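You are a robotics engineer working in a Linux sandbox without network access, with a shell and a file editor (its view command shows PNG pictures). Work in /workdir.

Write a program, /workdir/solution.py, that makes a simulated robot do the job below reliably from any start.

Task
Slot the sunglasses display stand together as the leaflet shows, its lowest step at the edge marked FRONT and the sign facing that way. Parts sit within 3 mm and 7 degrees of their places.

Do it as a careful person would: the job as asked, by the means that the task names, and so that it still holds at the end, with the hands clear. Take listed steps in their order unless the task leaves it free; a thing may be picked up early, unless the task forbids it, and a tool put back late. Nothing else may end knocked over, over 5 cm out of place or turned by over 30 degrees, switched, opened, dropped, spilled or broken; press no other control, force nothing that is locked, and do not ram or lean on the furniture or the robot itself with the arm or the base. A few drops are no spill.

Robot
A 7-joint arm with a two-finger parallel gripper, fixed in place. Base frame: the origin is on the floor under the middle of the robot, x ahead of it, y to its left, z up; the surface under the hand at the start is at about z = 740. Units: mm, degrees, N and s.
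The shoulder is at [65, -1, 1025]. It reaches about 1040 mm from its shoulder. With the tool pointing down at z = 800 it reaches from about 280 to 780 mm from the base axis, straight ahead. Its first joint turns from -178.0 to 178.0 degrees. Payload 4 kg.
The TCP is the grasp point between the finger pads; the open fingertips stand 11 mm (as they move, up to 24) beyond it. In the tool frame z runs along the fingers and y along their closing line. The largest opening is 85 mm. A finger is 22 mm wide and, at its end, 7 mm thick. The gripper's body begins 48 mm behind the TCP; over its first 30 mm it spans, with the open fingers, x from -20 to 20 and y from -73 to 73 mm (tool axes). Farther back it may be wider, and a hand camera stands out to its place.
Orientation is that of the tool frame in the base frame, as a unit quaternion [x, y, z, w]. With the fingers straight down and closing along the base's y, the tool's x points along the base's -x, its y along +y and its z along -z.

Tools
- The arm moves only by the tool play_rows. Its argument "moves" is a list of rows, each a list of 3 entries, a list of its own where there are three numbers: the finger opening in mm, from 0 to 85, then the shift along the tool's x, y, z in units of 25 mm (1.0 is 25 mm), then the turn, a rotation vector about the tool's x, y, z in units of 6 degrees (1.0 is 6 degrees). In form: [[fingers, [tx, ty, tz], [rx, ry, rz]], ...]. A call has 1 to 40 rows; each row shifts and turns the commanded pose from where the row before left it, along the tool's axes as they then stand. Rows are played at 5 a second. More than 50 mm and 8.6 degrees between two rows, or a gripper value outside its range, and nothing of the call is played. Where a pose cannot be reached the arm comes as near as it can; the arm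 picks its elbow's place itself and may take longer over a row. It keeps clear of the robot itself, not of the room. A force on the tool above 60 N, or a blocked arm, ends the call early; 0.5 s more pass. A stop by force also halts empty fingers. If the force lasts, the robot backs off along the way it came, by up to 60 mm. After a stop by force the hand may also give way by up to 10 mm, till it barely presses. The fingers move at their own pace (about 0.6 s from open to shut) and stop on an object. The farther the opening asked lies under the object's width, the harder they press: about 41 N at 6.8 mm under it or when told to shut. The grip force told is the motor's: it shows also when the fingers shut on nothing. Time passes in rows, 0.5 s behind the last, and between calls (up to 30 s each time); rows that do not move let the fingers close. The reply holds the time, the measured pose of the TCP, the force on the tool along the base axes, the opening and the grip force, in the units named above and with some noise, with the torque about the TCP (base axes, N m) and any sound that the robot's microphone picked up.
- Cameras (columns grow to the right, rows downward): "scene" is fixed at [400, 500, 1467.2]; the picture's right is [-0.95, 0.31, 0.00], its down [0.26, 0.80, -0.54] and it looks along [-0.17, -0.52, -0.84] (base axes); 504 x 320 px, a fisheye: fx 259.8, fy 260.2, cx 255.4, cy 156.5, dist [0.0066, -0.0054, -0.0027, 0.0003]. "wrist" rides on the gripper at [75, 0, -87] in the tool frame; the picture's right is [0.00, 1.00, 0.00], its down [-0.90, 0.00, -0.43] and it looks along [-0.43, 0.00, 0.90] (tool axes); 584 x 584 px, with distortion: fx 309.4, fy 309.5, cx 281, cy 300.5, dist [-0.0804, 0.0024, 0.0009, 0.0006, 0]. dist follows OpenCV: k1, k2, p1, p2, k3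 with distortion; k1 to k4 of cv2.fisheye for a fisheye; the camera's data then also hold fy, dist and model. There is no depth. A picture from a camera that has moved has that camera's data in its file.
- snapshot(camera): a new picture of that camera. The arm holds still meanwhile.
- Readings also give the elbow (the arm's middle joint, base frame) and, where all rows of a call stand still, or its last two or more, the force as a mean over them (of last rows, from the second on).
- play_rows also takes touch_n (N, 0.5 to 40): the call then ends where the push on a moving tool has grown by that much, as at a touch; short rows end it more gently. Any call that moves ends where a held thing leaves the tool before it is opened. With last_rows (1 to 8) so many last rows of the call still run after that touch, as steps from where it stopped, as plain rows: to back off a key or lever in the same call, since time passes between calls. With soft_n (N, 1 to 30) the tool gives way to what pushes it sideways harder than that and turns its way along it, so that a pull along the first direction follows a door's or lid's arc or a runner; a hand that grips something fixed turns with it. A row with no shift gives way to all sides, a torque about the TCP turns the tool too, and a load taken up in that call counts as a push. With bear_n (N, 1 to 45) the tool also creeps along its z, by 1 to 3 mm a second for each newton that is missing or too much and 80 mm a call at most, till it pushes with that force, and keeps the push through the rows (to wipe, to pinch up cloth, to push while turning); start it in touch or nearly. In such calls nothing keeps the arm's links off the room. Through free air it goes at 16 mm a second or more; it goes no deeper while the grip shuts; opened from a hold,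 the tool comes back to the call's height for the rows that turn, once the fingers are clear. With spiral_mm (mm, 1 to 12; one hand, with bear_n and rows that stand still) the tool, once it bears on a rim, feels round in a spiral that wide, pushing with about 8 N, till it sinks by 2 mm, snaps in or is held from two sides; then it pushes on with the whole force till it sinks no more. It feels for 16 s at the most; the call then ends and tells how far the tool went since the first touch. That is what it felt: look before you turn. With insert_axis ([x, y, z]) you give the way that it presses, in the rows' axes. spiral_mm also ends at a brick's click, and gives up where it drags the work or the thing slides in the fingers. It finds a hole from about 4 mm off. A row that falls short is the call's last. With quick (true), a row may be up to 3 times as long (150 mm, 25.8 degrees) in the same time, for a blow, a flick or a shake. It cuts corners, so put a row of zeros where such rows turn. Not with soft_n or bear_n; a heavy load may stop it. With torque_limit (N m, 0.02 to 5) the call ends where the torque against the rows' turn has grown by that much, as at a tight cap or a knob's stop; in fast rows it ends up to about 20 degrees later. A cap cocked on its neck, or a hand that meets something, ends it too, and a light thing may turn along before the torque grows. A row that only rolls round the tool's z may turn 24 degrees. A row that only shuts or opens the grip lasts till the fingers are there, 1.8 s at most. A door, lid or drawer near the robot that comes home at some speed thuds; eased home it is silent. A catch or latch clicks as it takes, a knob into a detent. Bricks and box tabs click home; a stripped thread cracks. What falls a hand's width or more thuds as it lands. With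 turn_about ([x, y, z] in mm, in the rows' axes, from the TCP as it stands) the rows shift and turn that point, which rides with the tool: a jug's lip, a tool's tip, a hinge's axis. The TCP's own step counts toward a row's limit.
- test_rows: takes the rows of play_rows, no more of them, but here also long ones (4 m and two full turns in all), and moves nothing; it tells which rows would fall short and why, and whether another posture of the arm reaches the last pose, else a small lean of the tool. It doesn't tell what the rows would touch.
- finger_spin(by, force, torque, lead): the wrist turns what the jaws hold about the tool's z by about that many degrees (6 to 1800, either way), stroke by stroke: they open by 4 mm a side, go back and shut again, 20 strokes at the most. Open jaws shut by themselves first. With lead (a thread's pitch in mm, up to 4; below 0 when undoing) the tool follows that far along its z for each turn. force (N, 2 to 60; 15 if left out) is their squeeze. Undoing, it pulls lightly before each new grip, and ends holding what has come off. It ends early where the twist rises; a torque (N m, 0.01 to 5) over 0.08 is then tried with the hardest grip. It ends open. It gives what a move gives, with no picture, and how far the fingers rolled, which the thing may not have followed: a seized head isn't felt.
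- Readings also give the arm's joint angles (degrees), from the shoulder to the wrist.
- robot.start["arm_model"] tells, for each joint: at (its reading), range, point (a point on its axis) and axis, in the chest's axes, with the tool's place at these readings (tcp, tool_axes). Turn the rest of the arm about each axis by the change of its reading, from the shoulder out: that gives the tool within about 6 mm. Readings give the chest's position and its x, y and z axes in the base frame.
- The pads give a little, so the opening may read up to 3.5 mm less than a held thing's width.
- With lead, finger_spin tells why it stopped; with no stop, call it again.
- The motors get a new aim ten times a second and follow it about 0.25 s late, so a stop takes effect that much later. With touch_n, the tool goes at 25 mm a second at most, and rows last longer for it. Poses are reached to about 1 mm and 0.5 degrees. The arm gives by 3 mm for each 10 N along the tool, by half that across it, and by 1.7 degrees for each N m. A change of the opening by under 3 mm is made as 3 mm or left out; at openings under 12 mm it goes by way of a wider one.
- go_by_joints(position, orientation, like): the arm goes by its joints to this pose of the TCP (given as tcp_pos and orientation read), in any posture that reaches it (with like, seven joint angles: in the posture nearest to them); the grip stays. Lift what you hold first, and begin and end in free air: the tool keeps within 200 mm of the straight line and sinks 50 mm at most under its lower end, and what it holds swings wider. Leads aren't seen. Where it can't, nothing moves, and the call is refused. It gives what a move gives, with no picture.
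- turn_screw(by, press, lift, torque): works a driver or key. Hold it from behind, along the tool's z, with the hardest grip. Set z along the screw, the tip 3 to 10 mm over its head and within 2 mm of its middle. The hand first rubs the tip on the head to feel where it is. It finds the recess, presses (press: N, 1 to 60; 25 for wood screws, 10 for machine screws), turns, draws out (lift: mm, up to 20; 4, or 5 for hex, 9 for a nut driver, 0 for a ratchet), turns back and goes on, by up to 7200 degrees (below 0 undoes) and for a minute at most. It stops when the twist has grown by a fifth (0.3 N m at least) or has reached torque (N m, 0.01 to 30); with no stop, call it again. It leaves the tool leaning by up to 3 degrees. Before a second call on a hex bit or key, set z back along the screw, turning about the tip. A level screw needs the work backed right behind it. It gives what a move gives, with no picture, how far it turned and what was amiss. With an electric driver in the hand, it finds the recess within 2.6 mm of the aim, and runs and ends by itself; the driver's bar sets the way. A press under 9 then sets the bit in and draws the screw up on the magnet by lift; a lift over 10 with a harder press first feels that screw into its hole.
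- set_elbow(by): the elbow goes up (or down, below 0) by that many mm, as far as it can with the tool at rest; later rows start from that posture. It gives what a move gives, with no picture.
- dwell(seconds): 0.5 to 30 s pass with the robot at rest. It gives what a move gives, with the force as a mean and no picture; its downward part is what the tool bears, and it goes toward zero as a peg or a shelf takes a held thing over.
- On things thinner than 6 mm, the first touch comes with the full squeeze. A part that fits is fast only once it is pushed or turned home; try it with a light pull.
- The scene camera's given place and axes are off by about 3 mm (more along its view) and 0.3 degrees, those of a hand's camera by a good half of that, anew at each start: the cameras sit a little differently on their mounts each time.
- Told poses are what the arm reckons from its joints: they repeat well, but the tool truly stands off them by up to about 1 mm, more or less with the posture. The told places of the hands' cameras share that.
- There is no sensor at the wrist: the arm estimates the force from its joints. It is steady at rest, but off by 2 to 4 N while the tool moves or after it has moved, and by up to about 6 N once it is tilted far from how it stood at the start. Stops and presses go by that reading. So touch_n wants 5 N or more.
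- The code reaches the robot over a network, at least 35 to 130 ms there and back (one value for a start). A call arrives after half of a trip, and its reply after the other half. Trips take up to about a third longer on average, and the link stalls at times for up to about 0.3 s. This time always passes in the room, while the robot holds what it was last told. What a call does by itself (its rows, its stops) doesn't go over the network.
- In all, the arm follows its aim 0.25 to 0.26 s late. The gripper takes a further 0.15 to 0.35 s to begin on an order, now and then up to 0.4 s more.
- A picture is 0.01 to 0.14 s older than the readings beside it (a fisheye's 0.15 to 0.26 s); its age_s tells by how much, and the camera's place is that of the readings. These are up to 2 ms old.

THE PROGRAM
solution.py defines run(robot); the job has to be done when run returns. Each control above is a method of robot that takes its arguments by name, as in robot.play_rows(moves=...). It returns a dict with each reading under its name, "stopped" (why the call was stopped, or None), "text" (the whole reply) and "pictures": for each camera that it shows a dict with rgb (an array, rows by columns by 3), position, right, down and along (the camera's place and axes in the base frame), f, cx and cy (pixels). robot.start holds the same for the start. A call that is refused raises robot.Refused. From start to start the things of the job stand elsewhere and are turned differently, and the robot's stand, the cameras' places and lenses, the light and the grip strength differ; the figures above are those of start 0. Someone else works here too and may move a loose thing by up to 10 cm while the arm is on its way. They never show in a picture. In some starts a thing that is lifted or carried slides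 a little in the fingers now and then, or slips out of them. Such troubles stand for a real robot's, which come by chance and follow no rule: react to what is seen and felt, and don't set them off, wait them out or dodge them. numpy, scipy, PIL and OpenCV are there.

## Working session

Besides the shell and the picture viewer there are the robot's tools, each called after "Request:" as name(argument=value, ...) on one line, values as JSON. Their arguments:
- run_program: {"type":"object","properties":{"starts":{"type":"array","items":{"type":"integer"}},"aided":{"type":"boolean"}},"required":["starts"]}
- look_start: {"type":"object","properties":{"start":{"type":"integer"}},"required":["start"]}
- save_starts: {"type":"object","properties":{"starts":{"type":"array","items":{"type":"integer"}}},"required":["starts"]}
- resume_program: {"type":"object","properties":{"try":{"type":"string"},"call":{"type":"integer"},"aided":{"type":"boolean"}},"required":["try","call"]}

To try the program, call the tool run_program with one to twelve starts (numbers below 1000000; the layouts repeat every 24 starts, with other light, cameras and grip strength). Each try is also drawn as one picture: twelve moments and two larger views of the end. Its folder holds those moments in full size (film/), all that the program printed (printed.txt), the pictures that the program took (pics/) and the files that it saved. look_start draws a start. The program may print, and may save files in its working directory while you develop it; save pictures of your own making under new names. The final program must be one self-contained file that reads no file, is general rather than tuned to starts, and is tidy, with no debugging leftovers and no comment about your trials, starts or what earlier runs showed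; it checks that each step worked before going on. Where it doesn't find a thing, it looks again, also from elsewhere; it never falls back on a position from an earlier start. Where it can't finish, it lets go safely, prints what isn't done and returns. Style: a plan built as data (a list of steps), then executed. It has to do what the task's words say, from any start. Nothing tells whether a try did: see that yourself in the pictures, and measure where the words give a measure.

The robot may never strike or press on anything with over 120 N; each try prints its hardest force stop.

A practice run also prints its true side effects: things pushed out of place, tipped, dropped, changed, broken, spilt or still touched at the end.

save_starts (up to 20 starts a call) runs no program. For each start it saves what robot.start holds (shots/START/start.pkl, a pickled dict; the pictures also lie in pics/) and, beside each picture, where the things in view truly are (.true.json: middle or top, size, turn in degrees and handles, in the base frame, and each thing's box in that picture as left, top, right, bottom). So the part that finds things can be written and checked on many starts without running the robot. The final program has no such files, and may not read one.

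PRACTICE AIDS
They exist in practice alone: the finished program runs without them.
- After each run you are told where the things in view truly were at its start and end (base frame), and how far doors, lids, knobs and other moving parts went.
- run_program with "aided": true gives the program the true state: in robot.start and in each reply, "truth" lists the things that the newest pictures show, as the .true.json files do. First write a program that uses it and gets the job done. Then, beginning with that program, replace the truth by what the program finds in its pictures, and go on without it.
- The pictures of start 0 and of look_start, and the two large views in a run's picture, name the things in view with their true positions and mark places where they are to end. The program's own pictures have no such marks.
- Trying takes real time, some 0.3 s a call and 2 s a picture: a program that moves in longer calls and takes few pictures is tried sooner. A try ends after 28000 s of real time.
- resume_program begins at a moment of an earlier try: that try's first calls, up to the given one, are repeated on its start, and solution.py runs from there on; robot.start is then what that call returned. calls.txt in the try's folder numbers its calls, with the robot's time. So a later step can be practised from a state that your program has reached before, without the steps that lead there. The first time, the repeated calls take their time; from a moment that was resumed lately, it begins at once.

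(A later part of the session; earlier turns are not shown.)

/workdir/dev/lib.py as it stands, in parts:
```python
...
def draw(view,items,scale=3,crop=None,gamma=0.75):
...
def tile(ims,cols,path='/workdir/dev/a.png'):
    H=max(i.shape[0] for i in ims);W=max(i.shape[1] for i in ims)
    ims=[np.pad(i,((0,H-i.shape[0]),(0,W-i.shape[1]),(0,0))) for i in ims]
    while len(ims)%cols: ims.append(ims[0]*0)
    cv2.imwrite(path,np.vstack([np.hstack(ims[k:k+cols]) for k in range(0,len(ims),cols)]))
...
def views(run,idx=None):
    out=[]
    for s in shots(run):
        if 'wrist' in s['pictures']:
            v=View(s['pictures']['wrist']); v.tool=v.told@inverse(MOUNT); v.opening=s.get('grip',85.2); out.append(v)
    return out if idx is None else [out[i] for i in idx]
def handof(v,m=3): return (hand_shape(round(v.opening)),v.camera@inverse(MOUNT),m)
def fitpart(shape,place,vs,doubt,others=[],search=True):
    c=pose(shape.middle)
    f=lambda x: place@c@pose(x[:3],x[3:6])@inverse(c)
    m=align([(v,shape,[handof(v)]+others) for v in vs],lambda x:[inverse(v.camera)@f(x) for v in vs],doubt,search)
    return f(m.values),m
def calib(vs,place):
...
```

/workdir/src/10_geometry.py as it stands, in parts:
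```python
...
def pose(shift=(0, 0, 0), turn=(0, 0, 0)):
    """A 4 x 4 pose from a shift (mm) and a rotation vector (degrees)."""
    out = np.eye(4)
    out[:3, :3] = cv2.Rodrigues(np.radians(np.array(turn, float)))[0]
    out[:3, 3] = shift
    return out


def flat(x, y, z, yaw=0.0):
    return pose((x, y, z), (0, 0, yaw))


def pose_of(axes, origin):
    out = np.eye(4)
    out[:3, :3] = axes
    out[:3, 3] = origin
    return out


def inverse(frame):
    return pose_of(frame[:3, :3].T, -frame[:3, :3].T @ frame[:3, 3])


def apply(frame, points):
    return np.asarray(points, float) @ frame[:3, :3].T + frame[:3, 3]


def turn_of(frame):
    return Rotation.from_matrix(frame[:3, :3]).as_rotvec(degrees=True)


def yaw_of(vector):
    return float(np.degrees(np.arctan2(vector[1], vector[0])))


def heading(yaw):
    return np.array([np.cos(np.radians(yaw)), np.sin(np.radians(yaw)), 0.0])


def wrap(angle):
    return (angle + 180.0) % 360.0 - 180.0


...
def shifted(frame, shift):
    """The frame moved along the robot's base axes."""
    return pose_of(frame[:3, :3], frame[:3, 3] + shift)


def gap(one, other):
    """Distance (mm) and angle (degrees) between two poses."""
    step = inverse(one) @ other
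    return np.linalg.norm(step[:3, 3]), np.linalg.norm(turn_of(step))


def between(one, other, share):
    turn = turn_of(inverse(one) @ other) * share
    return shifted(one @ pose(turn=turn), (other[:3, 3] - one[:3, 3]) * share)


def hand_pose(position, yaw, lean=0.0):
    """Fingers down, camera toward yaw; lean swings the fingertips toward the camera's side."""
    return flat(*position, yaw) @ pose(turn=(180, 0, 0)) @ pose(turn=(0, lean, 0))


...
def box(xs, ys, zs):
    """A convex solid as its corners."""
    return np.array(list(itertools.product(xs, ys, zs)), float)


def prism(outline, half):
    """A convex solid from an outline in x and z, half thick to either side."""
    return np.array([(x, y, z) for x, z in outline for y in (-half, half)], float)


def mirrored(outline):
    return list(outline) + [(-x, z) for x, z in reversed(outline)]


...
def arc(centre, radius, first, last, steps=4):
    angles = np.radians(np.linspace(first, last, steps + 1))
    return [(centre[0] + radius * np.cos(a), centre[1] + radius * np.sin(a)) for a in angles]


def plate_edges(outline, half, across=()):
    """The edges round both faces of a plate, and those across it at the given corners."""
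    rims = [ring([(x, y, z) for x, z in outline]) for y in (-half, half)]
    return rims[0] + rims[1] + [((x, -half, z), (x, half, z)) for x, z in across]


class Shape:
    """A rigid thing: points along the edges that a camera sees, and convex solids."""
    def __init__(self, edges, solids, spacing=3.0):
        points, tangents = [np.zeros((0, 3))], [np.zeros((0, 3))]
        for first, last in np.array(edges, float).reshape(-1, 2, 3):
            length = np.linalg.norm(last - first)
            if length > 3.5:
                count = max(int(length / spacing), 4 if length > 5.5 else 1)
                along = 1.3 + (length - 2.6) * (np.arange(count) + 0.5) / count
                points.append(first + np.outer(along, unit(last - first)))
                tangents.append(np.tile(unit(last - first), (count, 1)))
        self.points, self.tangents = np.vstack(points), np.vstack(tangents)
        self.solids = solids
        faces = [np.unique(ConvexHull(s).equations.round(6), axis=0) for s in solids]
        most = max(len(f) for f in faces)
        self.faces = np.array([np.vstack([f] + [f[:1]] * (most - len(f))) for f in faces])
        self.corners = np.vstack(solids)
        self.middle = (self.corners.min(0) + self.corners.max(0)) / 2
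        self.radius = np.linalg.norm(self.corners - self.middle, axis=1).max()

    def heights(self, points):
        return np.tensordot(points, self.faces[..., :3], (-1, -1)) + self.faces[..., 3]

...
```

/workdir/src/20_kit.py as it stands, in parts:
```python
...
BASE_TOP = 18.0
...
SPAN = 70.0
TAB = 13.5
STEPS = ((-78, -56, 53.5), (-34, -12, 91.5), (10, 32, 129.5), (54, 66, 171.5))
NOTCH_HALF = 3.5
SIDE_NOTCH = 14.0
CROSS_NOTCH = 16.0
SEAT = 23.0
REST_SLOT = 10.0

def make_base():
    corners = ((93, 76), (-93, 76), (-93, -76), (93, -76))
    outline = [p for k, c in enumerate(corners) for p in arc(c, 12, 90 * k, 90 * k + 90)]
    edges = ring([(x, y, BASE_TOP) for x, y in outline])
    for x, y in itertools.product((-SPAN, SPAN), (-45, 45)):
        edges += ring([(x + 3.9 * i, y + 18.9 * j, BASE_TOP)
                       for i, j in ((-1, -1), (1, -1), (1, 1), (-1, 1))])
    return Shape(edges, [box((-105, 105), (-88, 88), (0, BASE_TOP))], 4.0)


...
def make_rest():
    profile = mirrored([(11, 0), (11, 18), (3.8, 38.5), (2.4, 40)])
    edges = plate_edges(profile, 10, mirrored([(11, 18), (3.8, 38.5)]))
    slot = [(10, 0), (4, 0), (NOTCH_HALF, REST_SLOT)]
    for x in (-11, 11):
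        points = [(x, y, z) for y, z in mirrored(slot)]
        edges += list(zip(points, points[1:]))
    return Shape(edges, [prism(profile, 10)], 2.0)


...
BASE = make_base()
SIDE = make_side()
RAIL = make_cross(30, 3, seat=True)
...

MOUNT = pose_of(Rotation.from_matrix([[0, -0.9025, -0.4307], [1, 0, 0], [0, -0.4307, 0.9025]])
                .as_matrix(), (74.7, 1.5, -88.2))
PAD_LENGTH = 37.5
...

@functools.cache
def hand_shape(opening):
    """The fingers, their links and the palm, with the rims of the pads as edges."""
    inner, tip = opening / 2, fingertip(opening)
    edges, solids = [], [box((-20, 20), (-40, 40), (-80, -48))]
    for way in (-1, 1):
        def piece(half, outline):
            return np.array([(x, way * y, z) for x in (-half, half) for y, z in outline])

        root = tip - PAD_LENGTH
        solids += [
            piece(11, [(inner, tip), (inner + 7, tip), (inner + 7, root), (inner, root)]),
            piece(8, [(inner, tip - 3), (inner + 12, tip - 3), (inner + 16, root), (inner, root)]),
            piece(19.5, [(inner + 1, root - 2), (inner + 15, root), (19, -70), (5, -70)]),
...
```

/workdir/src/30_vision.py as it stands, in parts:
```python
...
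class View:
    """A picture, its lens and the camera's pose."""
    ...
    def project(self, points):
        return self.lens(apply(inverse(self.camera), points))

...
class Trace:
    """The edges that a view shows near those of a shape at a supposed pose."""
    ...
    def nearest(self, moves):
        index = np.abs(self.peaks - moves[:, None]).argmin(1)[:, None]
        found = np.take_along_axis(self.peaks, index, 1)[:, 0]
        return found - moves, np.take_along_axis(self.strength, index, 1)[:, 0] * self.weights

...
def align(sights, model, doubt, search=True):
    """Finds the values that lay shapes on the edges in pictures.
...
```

View /workdir/dev/a.png

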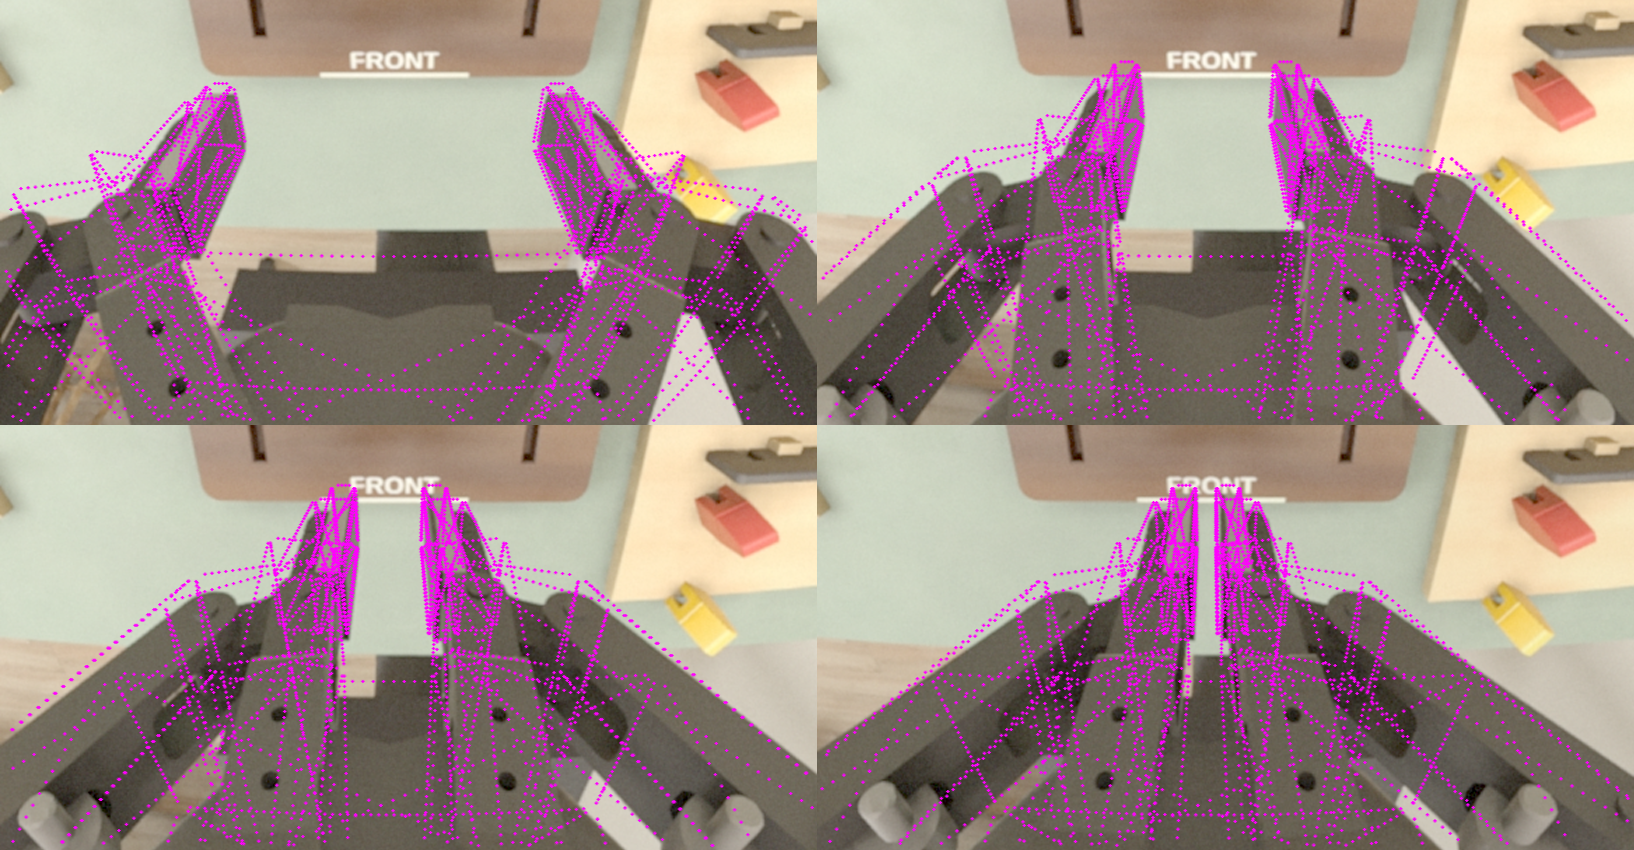

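```bash
cd /workdir; cat >> dev/lib.py <<'E'
def calibrated(run,idx,B):
    vs=views(run); P,x,m=calib([vs[i] for i in idx],B)
    for v in vs: v.camera=v.told@pose(x[4:7],x[7:10])
    return vs,P
def edge_report(shape,items,normal=Y,minn=6):
    acc={}
    for v,place,others in items:
        t=Trace(v,shape,place,[handof(v)]+others,5)
        if not len(t.points): continue
        miss,w=t.nearest(np.zeros(len(t.points)))
        idx=[np.flatnonzero((shape.points==p).all(1))[0] for p in t.points]
        for i,k in enumerate(idx):
            p,tg=shape.points[k],shape.tangents[k]
            n=np.cross(normal,tg)
            if np.linalg.norm(n)<.9 or abs(miss[i])>3 or w[i]<.4: continue
            if np.abs(n).max()<.999: continue
            ax=np.abs(n).argmax(); n=np.eye(3)[ax]
            g=(v.project(apply(place,p+.1*n))-t.pixels[i])@t.normals[i]/.1
            if abs(g)>.6: acc.setdefault(('xyz'[ax],round(p[ax],1)),[]).append(miss[i]/g)
    print('; '.join(f'{k[0]}={k[1]}: {k[1]+np.median(d):.2f} ({len(d)},{np.std(d):.1f})' for k,d in sorted(acc.items()) if len(d)>=minn))
E
cat > dev/t.py <<'E'
from lib import *
vs,B=calibrated('005_start2',range(7),flat(335,484,740,-45))
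edge_report(BASE,[(v,fitpart(BASE,B,[v],[.3,.3,.1,.03,.03,.1],search=False)[0],[]) for v in vs[1:11]],Z)
ims=[]
Q,m=fitpart(SIDE_BOARD,flat(167,663,740,-45),vs[21:],[2,2,1,0,0,1]); print('board',m.values,m.share)
P,m=fitpart(RAIL_BOARD,flat(523,248,740,-30),vs[11:20],[2,2,1,0,0,1]); print('board',m.values,m.share)
S=[(SIDE,Q@flat(0,5,12),0),(SIDE,Q@flat(0,85,12),0),(SIGN,Q@flat(0,-80,12),0),(SIDE_BOARD,Q,0)]
for k in range(3):
    sh,pl,_=S[k]; o=S[:k]+S[k+1:]
    pl,m=fitpart(sh,pl,vs[21:],[2,2,1,1,.5,1],o); print(k,m.values,m.share)
    edge_report(sh,[(v,fitpart(sh,pl,[v],[.3,.3,.3,.05,.05,.1],o,search=False)[0],o) for v in vs[21:]])
    if k==0: ims.append(draw(vs[25],[(sh,pl,o)],4,'auto')); ims.append(draw(vs[29],[(sh,pl,o)],3,'auto'))
S=[(RAIL,P@flat(0,y,12),0) for y in (-20,38,96)]+[(RAIL_BOARD,P,0)]
for k in range(3):
    sh,pl,_=S[k]; o=S[:k]+S[k+1:]
    pl,m=fitpart(sh,pl,vs[11:20],[2,2,1,1,.5,1],o); print(k,m.values,m.share)
    edge_report(sh,[(v,fitpart(sh,pl,[v],[.3,.3,.3,.05,.05,.1],o,search=False)[0],o) for v in vs[11:20]])
r=[]
for c in ((435,221,752,-179),(404,251,752,-149)):
    pl,m=fitpart(REST,flat(*c),vs[14:20],[2,2,1,0,0,2]); print(m.values,m.share)
    it=[(v,fitpart(REST,pl,[v],[.3,.3,.3,0,0,.1],search=False)[0],[]) for v in vs[14:20]]
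    edge_report(REST,it);edge_report(REST,it,X)
    r+=[draw(v,[(REST,p)],4.5,'auto') for v,p,_ in it[1:4]]
tile(ims,2); tile(r,6,'dev/b.png')
E
python3 dev/t.py
```

```text
x=-105.0: -104.96 (242,0.3); x=-73.9: -73.81 (124,0.3); x=-66.1: -66.59 (123,0.4); x=66.1: 66.51 (133,0.4); x=73.9: 73.24 (127,0.4); x=105.0: 105.04 (255,0.2); y=-88.0: -88.03 (291,0.2); y=-63.9: -63.94 (52,0.2); y=-26.1: -26.26 (51,0.4); y=26.1: 26.34 (60,0.3); y=63.9: 63.64 (56,0.2); y=88.0: 87.96 (295,0.1)
board [-0.1   0.35  0.41  0.    0.    0.25] 0.7784001543691502
board [0.26 0.19 0.72 0.   0.   0.39] 0.6909888278330932
0 [-0.16  0.46 -0.33  0.12 -0.03  0.13] 0.807944131519835
x=-78.0: -77.44 (47,0.2); x=-63.0: -62.53 (12,0.1); x=-59.5: -59.89 (41,0.8); x=-52.5: -52.15 (10,0.5); x=-34.0: -34.25 (79,0.4); x=-27.0: -27.11 (10,0.4); x=-15.5: -16.23 (37,0.6); x=-8.5: -8.97 (22,0.8); x=10.0: 10.20 (153,0.5); x=27.0: 27.91 (10,0.6); x=28.5: 27.70 (20,0.7); x=35.5: 35.23 (22,0.7); x=54.0: 54.02 (132,0.3); x=62.5: 62.60 (23,0.3); x=63.0: 62.87 (12,1.2); x=69.5: 69.37 (22,0.5); x=78.0: 78.05 (261,0.1); z=13.5: 13.01 (56,0.2); z=39.5: 38.99 (21,0.6); z=41.3: 41.25 (12,0.5); z=53.5: 53.49 (77,0.3); z=77.5: 77.12 (32,0.5); z=80.7: 80.82 (15,0.5); z=91.5: 91.57 (80,0.5); z=115.5: 115.02 (36,0.5); z=129.5: 129.62 (98,0.4); z=157.5: 157.33 (22,0.3); z=171.5: 171.42 (56,0.4)Traceback (most recent call last):
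  File "/workdir/dev/t.py", line 12, in <module>
    if k==0: ims.append(draw(vs[25],[(sh,pl,o)],4,'auto')); ims.append(draw(vs[29],[(sh,pl,o)],3,'auto'))
                                                                            ~~^^^^
IndexError: list index out of range
```

View /workdir/dev/b.png

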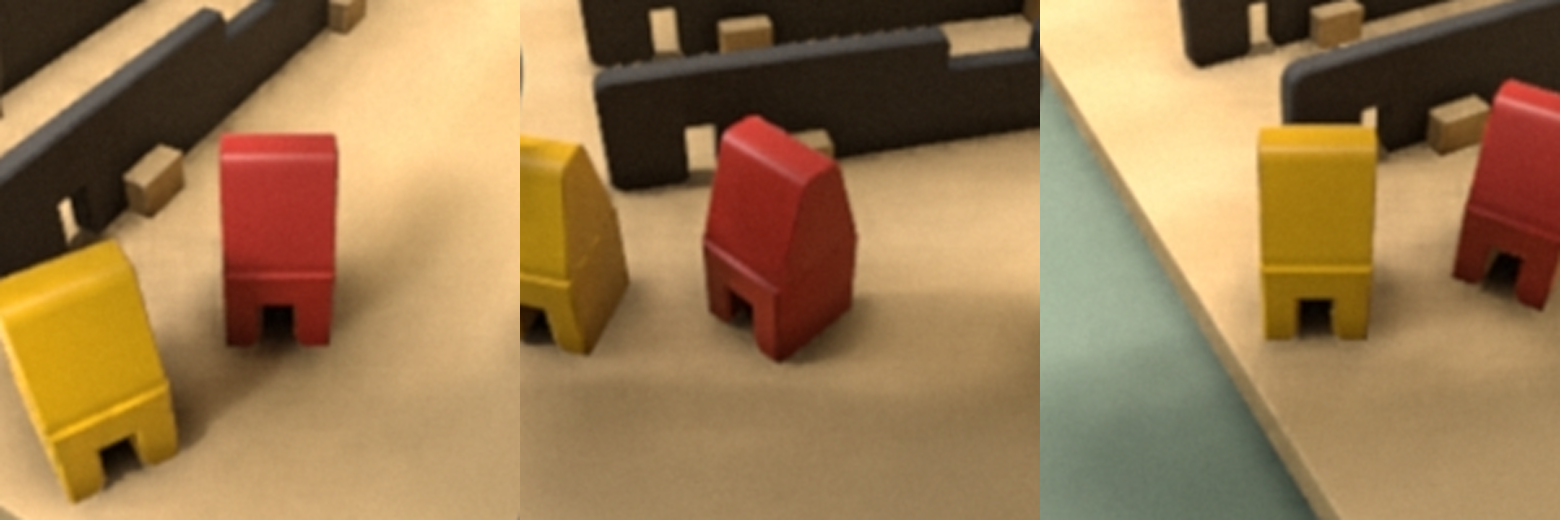

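```bash
cd /workdir; sed -i 's/vs\[29\]/vs[28]/; s/vs\[11:20\]/vs[10:19]/g; s/vs\[14:20\]/vs[14:19]/g; s/for v in vs\[1:11\]/for v in vs[1:10]/' dev/t.py; python3 dev/t.py | tail -n +6
```

```text
1 [-0.24  0.62 -0.36 -0.32 -0.13 -0.4 ] 0.8085337448225719
x=-78.0: -77.50 (101,0.3); x=-63.0: -62.50 (19,0.7); x=-59.5: -59.71 (45,0.7); x=-52.5: -52.20 (22,0.2); x=-34.0: -34.36 (70,0.5); x=-15.5: -16.24 (40,0.3); x=-8.5: -8.94 (25,0.4); x=10.0: 9.93 (154,0.2); x=28.5: 27.76 (32,0.5); x=35.5: 35.40 (40,0.5); x=54.0: 53.90 (115,0.7); x=62.5: 62.52 (25,0.1); x=69.5: 69.72 (29,0.8); x=78.0: 78.13 (147,0.5); z=13.5: 13.18 (32,0.5); z=39.5: 39.09 (29,0.8); z=41.3: 39.62 (6,0.1); z=53.5: 53.43 (91,0.4); z=77.5: 77.49 (37,0.7); z=80.7: 81.32 (16,0.1); z=91.5: 91.46 (114,0.4); z=115.5: 115.36 (51,0.7); z=129.5: 129.47 (129,0.7); z=157.5: 157.49 (37,0.7); z=171.5: 171.57 (54,0.5)
2 [-0.3   0.08 -0.59 -0.1  -0.02  0.01] 0.8931692195684299
x=-92.0: -91.77 (72,0.1); x=-73.5: -74.04 (17,0.5); x=-66.5: -66.67 (11,0.2); x=66.5: 66.62 (12,0.2); x=73.5: 73.24 (17,0.7); x=92.0: 91.87 (70,0.2); z=16.0: 15.81 (16,1.5); z=66.0: 66.00 (321,0.5)
0 [ 0.21  0.33 -0.18  0.36 -0.01 -0.1 ] 0.8014032463803888
x=-92.0: -91.91 (82,0.2); x=-73.5: -73.95 (35,0.9); x=-66.5: -66.39 (34,0.3); x=-12.0: -11.55 (6,0.4); x=12.0: 11.89 (9,0.3); x=66.5: 66.40 (16,0.2); x=73.5: 74.55 (19,0.6); x=92.0: 91.57 (25,0.3); z=0.0: 0.96 (8,0.1); z=16.0: 16.17 (36,0.2); z=23.0: 21.88 (95,0.4); z=30.0: 29.95 (580,0.3)
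1 [ 0.17  0.72 -0.61  0.45  0.28  0.01] 0.7478412552639088
x=-92.0: -91.98 (76,0.7); x=-73.5: -73.80 (34,0.9); x=-66.5: -66.47 (30,0.3); x=12.0: 11.84 (9,0.3); x=66.5: 66.48 (13,0.1); x=73.5: 74.39 (14,1.3); x=92.0: 91.78 (24,0.2); z=0.0: 0.88 (13,0.1); z=16.0: 16.14 (26,0.3); z=23.0: 22.22 (101,0.4); z=30.0: 30.10 (432,0.6)
2 [ 0.11  0.7  -0.26  1.6  -0.07 -0.19] 0.8266519534692678
x=-92.0: -92.02 (43,0.7); x=-73.5: -73.82 (37,0.8); x=-66.5: -66.45 (28,0.7); x=-12.0: -11.53 (6,0.2); x=12.0: 11.64 (10,0.6); x=66.5: 66.42 (10,0.1); x=73.5: 72.19 (11,1.3); z=16.0: 16.25 (26,0.3); z=23.0: 22.02 (79,0.3); z=30.0: 30.09 (321,0.4)
[-0.94 -0.21  1.46  0.    0.    0.17] 0.7448630136986302
x=-11.0: -10.34 (27,0.3); x=11.0: 10.88 (53,0.4); z=0.0: -0.73 (33,0.2); z=40.0: 39.54 (14,0.2)
y=-10.0: -9.75 (27,0.2); y=10.0: 9.38 (48,0.4); z=0.0: -0.14 (24,0.2); z=10.0: 11.42 (12,0.1); z=18.0: 18.17 (40,0.7); z=38.5: 38.54 (45,0.8)
[-0.93 -0.27  1.55  0.    0.   -0.11] 0.8529411764705882
x=-11.0: -10.41 (27,0.1); x=11.0: 10.85 (63,0.5); z=0.0: -0.94 (30,0.4); z=40.0: 39.35 (12,0.5)
y=-10.0: -9.67 (42,0.4); y=10.0: 9.55 (72,0.6); z=0.0: -0.37 (28,0.4); z=10.0: 11.37 (16,0.2); z=18.0: 18.03 (41,0.2); z=38.5: 38.69 (62,0.2)
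```

View /workdir/dev/b.png

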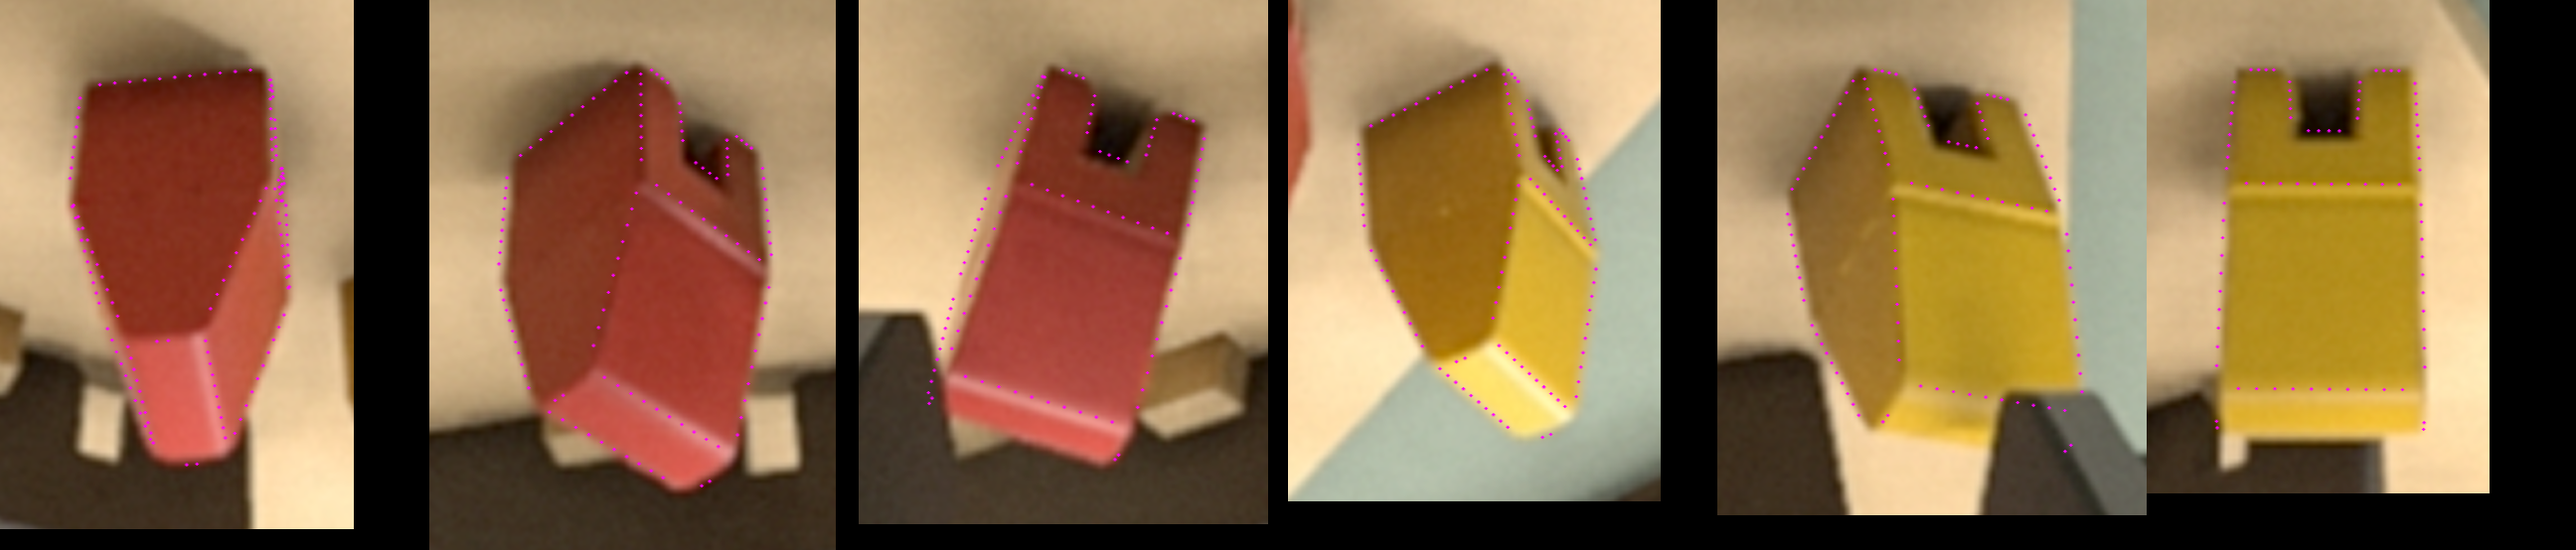

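```bash
cd /workdir; python3 - <<'E'
import re
p='src/20_kit.py'; s=open(p).read()
s=s.replace('TAB = 13.5','TAB = 13.2').replace('SEAT = 23.0','SEAT = 22.0').replace('REST_SLOT = 10.0','REST_SLOT = 12.0').replace('NOTCH_HALF = 3.5','NOTCH_HALF = 3.6')
s=s.replace('(x + 3.9 * i, y + 18.9 * j, BASE_TOP)','(x + 3.6 * i, y + 18.7 * j, BASE_TOP)')
s=s.replace('''    profile = mirrored([(11, 0), (11, 18), (3.8, 38.5), (2.4, 40)])
    edges = plate_edges(profile, 10, mirrored([(11, 18), (3.8, 38.5)]))''','''    profile = mirrored([(11, 0), (11, 18.3), (3.9, 39), (2.8, 40)])
    edges = plate_edges(profile, 9.9, mirrored([(11, 0), (11, 18.3), (3.5, 39.7)])[1:-1])''').replace('prism(profile, 10)','prism(profile, 9.9)').replace('slot = [(10, 0)','slot = [(9.9, 0)')
s+='''

@functools.cache
def hand_hull(opening):
    """The whole hand, with its camera and the wrist behind it."""
    def drum(radius, zs):
        return np.array([(x, y, z) for x, y in arc((0, 0), radius, 0, 360, 10)[:-1] for z in zs])

    camera = apply(MOUNT, box((-26, 26), (-26, 26), (-34, 4)))
    extras = [drum(43, (-78, -150)), drum(50, (-150, -350)), camera,
              box((30, 85), (-26, 26), (-150, -105)), box((30, 90), (-52, 52), (-215, -150))]
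    return Shape([], hand_shape(opening).solids + extras)
'''
open(p,'w').write(s)
p='src/10_geometry.py'; s=open(p).read()
s=s.replace('''    def heights(self, points):''','''    @functools.cached_property
    def skin(self):
        """Points along the edges of the solids."""
        points = [self.corners]
        for solid, faces in zip(self.solids, self.faces):
            on = np.abs(solid @ faces[:, :3].T + faces[:, 3]) < 1e-2
            on = on[:, np.unique(faces, axis=0, return_index=True)[1]]
            for i, j in itertools.combinations(range(len(solid)), 2):
                if (on[i] & on[j]).sum() > 1:
                    length = np.linalg.norm(solid[i] - solid[j])
                    points.append(np.linspace(solid[i], solid[j], min(int(length / 5), 30) + 2)[1:-1])
        return np.vstack(points)

    def nearness(self, points, limit):
        """The least distance of any of the points from the shape, up to the limit."""
        near = points[((points > self.low - limit) & (points < self.high + limit)).all(1)]
        return min(self.distance(near).min(), limit) if len(near) else limit

    def heights(self, points):''')
s=s.replace('''        self.middle = (self.corners.min(0) + self.corners.max(0)) / 2
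''','''        self.low, self.high = self.corners.min(0), self.corners.max(0)
        self.middle = (self.low + self.high) / 2
''')
s+='''

def clearance(shape, place, others, limit=30.0):
    """The room between a shape and other things (shape, pose), up to the limit."""
    for other, where in others:
        relative = inverse(where) @ place
        middle = apply(relative, shape.middle)
        if np.linalg.norm(middle - middle.clip(other.low, other.high)) < shape.radius + limit:
            limit = other.nearness(apply(relative, shape.skin), limit)
            limit = shape.nearness(apply(inverse(relative), other.skin), limit)
    return limit
'''
open(p,'w').write(s)
E
cat > src/40_arm.py <<'E'
# ---------------------------------------------------------------- the arm

class Trouble(Exception):
    """A step did not work out; it may be tried again."""


class Kinematics:
    """The arm with its elbow straight above the line from shoulder to wrist."""

    def __init__(self, start):
        model = start["arm_model"]
        points = np.array(model["point"]) + start["chest position"]
        self.shoulder = np.r_[points[0, :2], points[1, 2]]
        self.upper = np.linalg.norm(points[3] - self.shoulder)
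        self.fore = np.linalg.norm(points[5] - points[3])
        self.hand = np.linalg.norm(np.array(model["tcp"]) - model["point"][5])
        self.ranges = np.array(model["range"], float)

    def bearing(self, point):
        return yaw_of(point[:2] - self.shoulder[:2])

    def wrist(self, tool):
        return tool[:3, 3] - self.hand * tool[:3, 2]

    def slack(self, tool):
        """How much farther the arm could stretch."""
        return self.upper + self.fore - np.linalg.norm(self.wrist(tool) - self.shoulder)

    def joints(self, tool, near=np.zeros(7)):
        """Joint angles for a tool pose, or None where a joint would come close to its end."""
        line = self.wrist(tool) - self.shoulder
        cosine = (line @ line - self.upper ** 2 - self.fore ** 2) / (2 * self.upper * self.fore)
        if self.slack(tool) < 6 or cosine < -1:
            return None
        bend = np.arccos(cosine)
        rise = np.arctan2(self.fore * np.sin(bend), self.upper + self.fore * cosine)
        pitch, bend = np.degrees([np.arctan2(np.hypot(*line[:2]), line[2]) - rise, bend])
        forearm = flat(0, 0, 0, yaw_of(line)) @ pose(turn=(0, pitch + bend, 0))
        left = forearm[:3, :3].T @ tool[:3, :3] @ np.diag([-1.0, -1.0, 1.0])
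        roll, spin = yaw_of(left[:, 2]), yaw_of(left[2] * (-1, 1, 1))
        tilt = np.degrees(np.arccos(left[2, 2].clip(-1, 1)))
        both = [np.array([yaw_of(line), pitch, 0, bend, wrap(k - roll), way * tilt, wrap(k - spin)])
                for k, way in ((0, 1), (180, -1))]
        best = min(both, key=lambda q: abs(q[4] - near[4]))
        room = np.minimum(best - self.ranges[:, 0], self.ranges[:, 1] - best)
        return best if (room > (10, 5, 0, 3, 25, 3, 22)).all() else None

    def forearm(self, tool, joints):
        """Points along the forearm."""
        elbow = apply(flat(*self.shoulder, joints[0]) @ pose(turn=(0, joints[1], 0)), Z * self.upper)
        return np.linspace(elbow, self.wrist(tool), 8)


class Arm:
    """Moves the hand and keeps track of its pose, its aim and its opening."""

    def __init__(self, robot):
        self.robot = robot
        self.model = Kinematics(robot.start)
        self.correction = np.eye(4)
        self.order = 85.0
        self.note(robot.start)
        self.aim = self.tool

    def note(self, reply):
        self.reading = reply
        self.tool = pose_of(Rotation.from_quat(reply["orientation"]).as_matrix(), reply["tcp_pos"])
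        self.opening = reply["grip_width"]
        self.force = np.array(reply["force"], float)
        self.angles = np.array(reply["joint angles"], float)
        return reply["stopped"]

    def play(self, poses, **options):
        """Plays one row to each pose; gives the reason for a stop, or None."""
        for first in range(0, len(poses), 40):
            batch = [self.aim] + poses[first:first + 40]
            steps = [inverse(a) @ b for a, b in zip(batch, batch[1:])]
            rows = [[float(self.order), (s[:3, 3] / 25).tolist(), (turn_of(s) / 6).tolist()]
                    for s in steps]
            stopped = self.note(self.robot.play_rows(moves=rows, **options))
            self.aim = batch[-1]
            if stopped and "row's line" in stopped:
                self.aim = min((between(a, b, k) for a, b in zip(batch, batch[1:])
                                for k in np.linspace(0, 1, 11)), key=lambda p: gap(p, self.tool)[0])
            elif stopped or options.keys() & {"bear_n", "soft_n"}:
                self.aim = self.tool
            if stopped:
                return stopped
        return None

    def glide(self, *goals, step=30.0, turn=7.0, **options):
        """Goes through the goals in straight lines."""
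        poses, last = [], self.aim
        for goal in goals:
            distance, angle = gap(last, goal)
            count = int(max(distance / step, angle / turn)) + 1
            poses += [between(last, goal, (k + 1) / count) for k in range(count)]
            last = goal
        return self.play(poses, **options)

    def move(self, *goals, step=30.0):
        """A move through free air, which has to arrive."""
        stopped = self.glide(*goals, step=step)
        distance, angle = gap(self.tool, goals[-1])
        self.aim = between(self.aim, self.tool, 0.15)
        if stopped or distance > 4 or angle > 2.5:
            self.aim = self.tool
            raise Trouble(f"the hand did not arrive ({stopped or 'out of reach'})")

    def grip(self, opening):
        self.order = opening
        self.play([self.aim])

    def swing(self, goal):
        """Goes by the joints, into the posture with the elbow up."""
        self.note(self.robot.go_by_joints(
            position=goal[:3, 3].tolist(), like=self.model.joints(goal).tolist(),
            orientation=Rotation.from_matrix(goal[:3, :3]).as_quat().tolist()))
        self.aim = goal if gap(goal, self.tool)[0] < 3 else self.tool

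    def look(self):
        view = View(self.robot.snapshot(camera="wrist")["pictures"]["wrist"], self.tool, self.opening)
        view.camera = view.told @ self.correction
        return view
E
cat > dev/t.py <<'E'
from lib import *
Ms=[]
for i in range(24):
    s=pickle.load(open(f'shots/{i}/start.pkl','rb')); K=Kinematics(s)
    T=pose_of(Rotation.from_quat(s['orientation']).as_matrix(),s['tcp_pos']); Ms.append(inverse(MOUNT)@inverse(T)@View(s['pictures']['wrist']).told)
    if i in(0,1,21): print(K.shoulder,K.upper,K.fore,K.hand,K.joints(T),s['joint angles'])
M=MOUNT@pose(np.mean([m[:3,3] for m in Ms],0),np.mean([turn_of(m) for m in Ms],0)); print(np.array2string(M,precision=4),np.std([m[:3,3] for m in Ms],0),np.std([turn_of(m) for m in Ms],0))
print(K.joints(hand_pose((480,55,950),0)),K.joints(hand_pose((480,55,950),90,30)))
t=time.time(); h=hand_hull(20); print(len(h.skin),len(SIDE.skin),time.time()-t)
t=time.time(); print(clearance(h,hand_pose((30,0,121),0),[(SIDE,np.eye(4))]),time.time()-t)
E
python3 dev/t.py
cat > dev/exp1.py <<'E'
import pickle
np.set_printoptions(precision=2,suppress=True,linewidth=170)
SHOTS=[]
def handof(v,m=2): return (hand_shape(round(v.opening)),v.tool,m)
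def fitpart(shape,place,vs,doubt,others=[],search=True,pivot=None):
    c=pose(shape.middle if pivot is None else pivot)
    f=lambda x: place@c@pose(x[:3],x[3:6])@inverse(c)
    m=align([(v,shape,[handof(v)]+others) for v in vs],lambda x:[inverse(v.camera)@f(x) for v in vs],doubt,search)
    print('  fit',m.values,round(m.points),round(m.share,2),m.spread)
    return f(m.values),m
def run(robot):
    try: main(robot)
    finally: pickle.dump(SHOTS,open('shots.pkl','wb'))
def main(robot):
    a=Arm(robot)
    def look(tag):
        v=a.look(); SHOTS.append(dict(tag=tag,rgb=v.rgb.astype('u1'),camera=v.camera,tool=v.tool,opening=v.opening)); return v
    def show(t,ref=None):
        e=inverse(a.aim if ref is None else ref)@a.tool
        print(t,a.reading['clock'],(a.reading['stopped'] or '')[:60],'err',e[:3,3],turn_of(e),'z',a.tool[2,3],'F',a.force,'grip',a.opening,a.reading['finger_force'],'q3',a.angles[2],a.reading.get('sound',''))
    B=flat(529,55,740,-90); Q=flat(518,449,740,-77); P=flat(492,-205,740,-87)
    a.swing(hand_pose((480,55,1000),0))
    vs=[]
    for yaw in (-90,90,0):
        a.move(hand_pose(B[:3,3]+(0,0,130)-40*heading(yaw),yaw)); vs.append(look('cal'))
    f=lambda x: B@pose(x[:3],(0,0,x[3]))
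    m=align([(v,BASE,[handof(v)]) for v in vs],lambda x:[inverse(v.told@pose(x[4:7],x[7:10]))@f(x) for v in vs],[3,3,.5,1,2,2,2,.2,.2,.2])
    B=f(m.values); a.correction=pose(m.values[4:7],m.values[7:10]); print('calib',m.values,m.share)
    placed=[]
    for y,x in ((5,-70),(85,70)):
        S=Q@flat(0,y,12)
        G=hand_pose((66,0,160),90,28)
        a.order=40
        a.move(shifted(a.aim,(0,0,1020-a.aim[2,3])),S@G@pose((0,0,-70)))
        S,m=fitpart(SIDE,S,[look('side')],[2,2,.5,1,.5,1])
        a.move(S@G,step=15); show('at')
        a.grip(0); show('shut'); H=inverse(a.tool)@S
        a.move(shifted(a.aim,(0,0,40)),step=8); show('lift')
        goal=B@flat(x,0,BASE_TOP-TAB,90)
        up=shifted(goal,(0,0,TAB+12))
        a.move(shifted(a.aim,(-30,0,55)),shifted(up@inverse(H),(-170,0,70)),shifted(up@inverse(H),(-170,0,20)),up@inverse(H))
        for k in range(2):
            v=look('hover')
            S,m=fitpart(SIDE,v.tool@H,[v],[1,1,1,1,1,1],pivot=(66,0,155)); H=inverse(v.tool)@S
            B,m=fitpart(BASE,B,[v],[1,1,.5,0,0,.5],[(SIDE,S,2)]+placed)
            goal=B@flat(x,0,BASE_TOP-TAB,90)
            e=inverse(goal)@S; print('off',e[:3,3],turn_of(e))
            a.move(shifted(goal,(0,0,TAB+4))@inverse(H)); show('hover')
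        end=goal@inverse(H)
        for k in range(3):
            a.glide(shifted(end,(0,0,-2)),step=2,touch_n=6); show('down',end)
            if a.tool[2,3]<end[2,3]+1.5: break
        look('in')
        a.grip(40); show('open',end)
        a.move(a.aim@pose((0,0,-60)),step=15)
        S,m=fitpart(SIDE,goal,[look('after')],[1,1,1,1,1,1],pivot=(0,0,0)); placed.append((SIDE,S,1))
    for (first,y,top),hy in zip(STEPS,(-20,38,96)):
        S=P@flat(0,hy,12); G=hand_pose((0,0,28),180)
        a.order=18
        a.move(shifted(a.aim,(0,0,1000-a.aim[2,3])),shifted(S@G,(0,0,200)),shifted(S@G,(0,0,60)))
        S,m=fitpart(RAIL,S,[look('rail')],[2,2,.5,1,.3,1])
        a.move(S@G,step=15); show('at')
        a.grip(0); show('shut'); H=inverse(a.tool)@S
        a.move(shifted(a.aim,(0,0,20)),step=8); show('lift')
        goal=B@flat(0,y,BASE_TOP-TAB+top-30)
        up=shifted(goal,(0,0,42))
        a.move(shifted(a.aim,(0,0,170)),shifted(goal@inverse(H),(0,0,970-(goal@inverse(H))[2,3])),up@inverse(H))
        for k in range(2):
            v=look('hover')
            S,m=fitpart(RAIL,v.tool@H,[v],[1,1,1,.3,1,.5]); H=inverse(v.tool)@S
            B,m=fitpart(BASE,B,[v],[1,1,.5,0,0,.5],[(RAIL,S,2)]+placed)
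            goal=B@flat(0,y,BASE_TOP-TAB+top-30)
            for i in range(2): fitpart(SIDE,B@flat(-70+140*i,0,BASE_TOP-TAB,90),[v],[.5,.5,.5,1,.3,.3],[(RAIL,S,2)],pivot=(0,0,0))
            e=inverse(goal)@S; print('off',e[:3,3],turn_of(e))
            a.move(shifted(goal,(0,0,34))@inverse(H)); show('hover')
        end=goal@inverse(H)
        for k in range(3):
            a.glide(shifted(end,(0,0,-2)),step=2,touch_n=6); show('down',end)
            if a.tool[2,3]<end[2,3]+1.5: break
        look('in')
        a.grip(18); show('open',end)
        a.move(a.aim@pose((0,0,-60)),step=15)
        S,m=fitpart(RAIL,goal,[look('after')],[1,1,2,1,1,1]); placed.append((RAIL,S,1))
E
cat src/*.py dev/exp1.py > solution.py
```

```text
[  60.1   -0.1 1024.8] 420.83200923884107 314.453382872565 309.5008077533886 [83.85 17.91  0.   86.27 -0.1  75.95 96.06] [83.6, 17.9, -0.1, 86.3, 0.0, 75.9, 96.2]
[  60.     0.1 1024.7] 420.79815826593153 314.3789274108556 309.5000161550884 [ 36.24  15.91   0.    81.8    0.    82.29 143.76] [20.9, 17.3, -21.2, 81.2, 6.3, 82.6, 137.9]
[  60.1    0.1 1024.9] 420.8569709533157 314.4596317494505 309.5003231016084 None [18.9, 22.0, 46.3, 89.7, -16.3, 75.2, -150.6]
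[[ -0.0001  -0.9027  -0.4302  74.7144]
 [  1.      -0.0002   0.0002   1.5615]
 [ -0.0003  -0.4302   0.9027 -88.2834]
 [  0.       0.       0.       1.    ]] [0.13 0.15 0.11] [0.06 0.05 0.06]
[ 7.45 21.12  0.   99.01  0.   59.87 -7.45] [-13.37  25.21   0.   101.39 -32.48  64.95 120.43]
1868 1464 0.012570858001708984
4.0 0.001216888427734375
```

Request:
run_program(starts=[22], aided=true)

```text
start 22: the program crashed; ended at 30 s after 13 calls; force stops 0; side effects: none; picture: runs/007_start22/film.png
truly, at the start (base frame, mm): stepped side middle [523.0, 451.0, 838.0], turned -167.0 degrees; stepped side middle [601.0, 468.0, 838.0], turned -167.0 degrees; cross rail middle [472.0, -206.0, 767.0], turned -87.0 degrees; red nose rest middle [435.0, -132.0, 772.0], turned 30.0 degrees; cross rail middle [530.0, -203.0, 767.0], turned -87.0 degrees; yellow nose rest middle [364.0, -136.0, 772.0], turned -120.0 degrees; cross rail middle [588.0, -201.0, 767.0], turned -87.0 degrees; blue nose rest middle [557.0, -183.0, 772.0], turned -75.0 degrees; header sign middle [440.0, 432.0, 785.0], turned -77.0 degrees; display base middle [529.0, 55.0, 749.0], turned -90.0 degrees; display stand leaflet middle [837.0, 126.0, 873.0], turned -90.0 degrees; left display stand parts board middle [518.0, 449.0, 757.0], turned -77.0 degrees; right display stand parts board middle [492.0, -205.0, 751.0], turned -87.0 degrees
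truly, at the end (base frame, mm): stepped side middle [522.0, 457.0, 838.0], turned -167.0 degrees; stepped side middle [601.0, 468.0, 838.0], turned -167.0 degrees; cross rail middle [530.0, -203.0, 767.0], turned -87.0 degrees; cross rail middle [588.0, -201.0, 767.0], turned -87.0 degrees; blue nose rest middle [557.0, -183.0, 772.0], turned -75.0 degrees; header sign middle [440.0, 432.0, 785.0], turned -77.0 degrees; left display stand parts board middle [518.0, 449.0, 757.0], turned -77.0 degrees; display base middle [529.0, 55.0, 749.0], turned -90.0 degrees; display stand leaflet middle [837.0, 126.0, 873.0], turned -90.0 degrees
calib [ 0.41 -0.58 -0.01  0.09 -0.68 -0.53 -0.93 -0.1   0.02  0.01] 0.9821428571428571
  fit [-0.55 -2.34  0.34  0.04 -0.28 -0.35] 310 0.9 [0.22 0.07 0.48 0.08 0.16 0.1 ]
at 26.6  err [-0.63  0.32  0.3 ] [ 0.08 -0.09 -0.03] z 912.0 F [ 2.3 -2.9  0.2] grip 40.8 0.0 q3 -1.3 
shut 27.9  err [0.01 0.12 0.07] [ 0.08 -0.09 -0.03] z 912.5 F [ 1.7 -2.9 -0.6] grip 24.8 39.2 q3 -1.3 
lift 29.5  err [ 0.31 -0.16 -0.55] [ 0.19 -0.07 -0.1 ] z 953.3 F [ 0.3 -3.6 -0.3] grip 24.8 0.1 q3 -5.0 
Traceback (most recent call last):
  File "solution.py", line 638, in run
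    try: main(robot)
         ~~~~^^^^^^^
  File "solution.py", line 667, in main
    a.move(shifted(a.aim,(-30,0,55)),shifted(up@inverse(H),(-170,0,70)),shifted(up@inverse(H),(-170,0,20)),up@inverse(H))
    ~~~~~~^^^^^^^^^^^^^^^^^^^^^^^^^^^^^^^^^^^^^^^^^^^^^^^^^^^^^^^^^^^^^^^^^^^^^^^^^^^^^^^^^^^^^^^^^^^^^^^^^^^^^^^^^^^^^^^
  File "solution.py", line 610, in move
    raise Trouble(f"the hand did not arrive ({stopped or 'out of reach'})")
<run_path>.Trouble: the hand did not arrive (stopped in row 1: the held thing left the tool; the commanded pose is now the measured one)
```

```bash
cd /workdir; cat runs/007_start22/calls.txt | tail -6; ls runs/007_start22/film runs/007_start22/pics; python3 -c "
import cv2
im=cv2.imread('runs/007_start22/film.png'); cv2.imwrite('dev/a.png',im[400:])"
```

```text
8 24.8 s play_rows
9 24.9 s snapshot
10 26.6 s play_rows
11 27.9 s play_rows
12 29.5 s play_rows
13 30.1 s play_rows
runs/007_start22/film:
00_0s.png
01_0s.png
02_8s.png
03_8s.png
04_17s.png
05_17s.png
06_25s.png
07_25s.png
08_30s.png
09_30s.png
10_30s.png
11_30s.png

runs/007_start22/pics:
000_scene.json
000_scene.png
000_wrist.json
000_wrist.png
004_wrist.json
004_wrist.png
007_wrist.json
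007_wrist.png
009_wrist.json
009_wrist.png
012_wrist.json
012_wrist.png
```

View /workdir/dev/a.png

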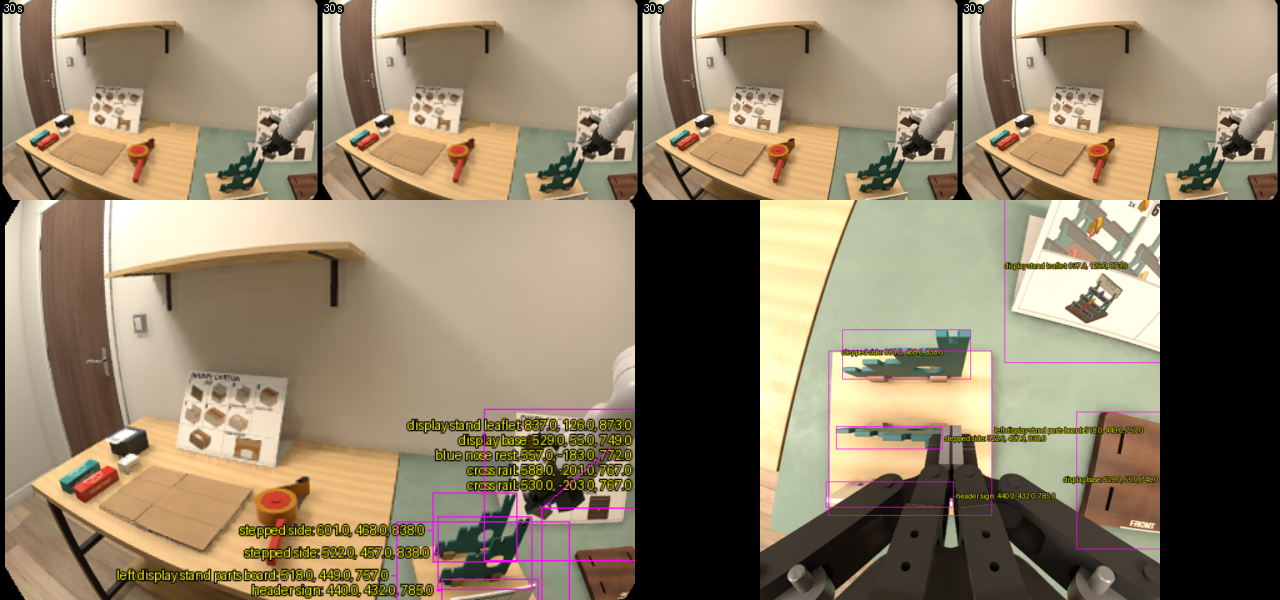

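```bash
cd /workdir; python3 - <<'E'
p='dev/exp1.py'; s=open(p).read()
s=s.replace('''        a.order=40
        a.move(shifted(a.aim,(0,0,1020-a.aim[2,3])),S@G@pose((0,0,-70)))
        S,m=fitpart(SIDE,S,[look('side')],[2,2,.5,1,.5,1])
        a.move(S@G,step=15); show('at')
        a.grip(0); show('shut'); H=inverse(a.tool)@S
        a.move(shifted(a.aim,(0,0,40)),step=8); show('lift')
''','''        a.order=40
        a.move(shifted(a.aim,(0,0,1020-a.aim[2,3])),S@G@pose((0,0,-70)))
        for tr in range(4):
            S,m=fitpart(SIDE,S,[look('side')],[5,2,.5,1,.5,1])
            a.move(S@G,step=15); show('at')
            a.grip(0); show('shut'); H=inverse(a.tool)@S
            for k in range(4):
                st=a.glide(shifted(a.aim,(0,0,10)),step=5); show('lift')
                if st: break
            if not st and a.reading['finger_force']>10 and a.opening>18: break
            a.grip(40); a.move(S@G@pose((0,0,-70)))
''')
open(p,'w').write(s)
E
sed -i 's/\[\[0, -0.9025, -0.4307\], \[1, 0, 0\], \[0, -0.4307, 0.9025\]\]/[[0, -0.9027, -0.4302], [1, 0, 0], [0, -0.4302, 0.9027]]/; s/(74.7, 1.5, -88.2)/(74.7, 1.55, -88.3)/' src/20_kit.py
cat src/*.py dev/exp1.py > solution.py
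```

```text
(no output)
```

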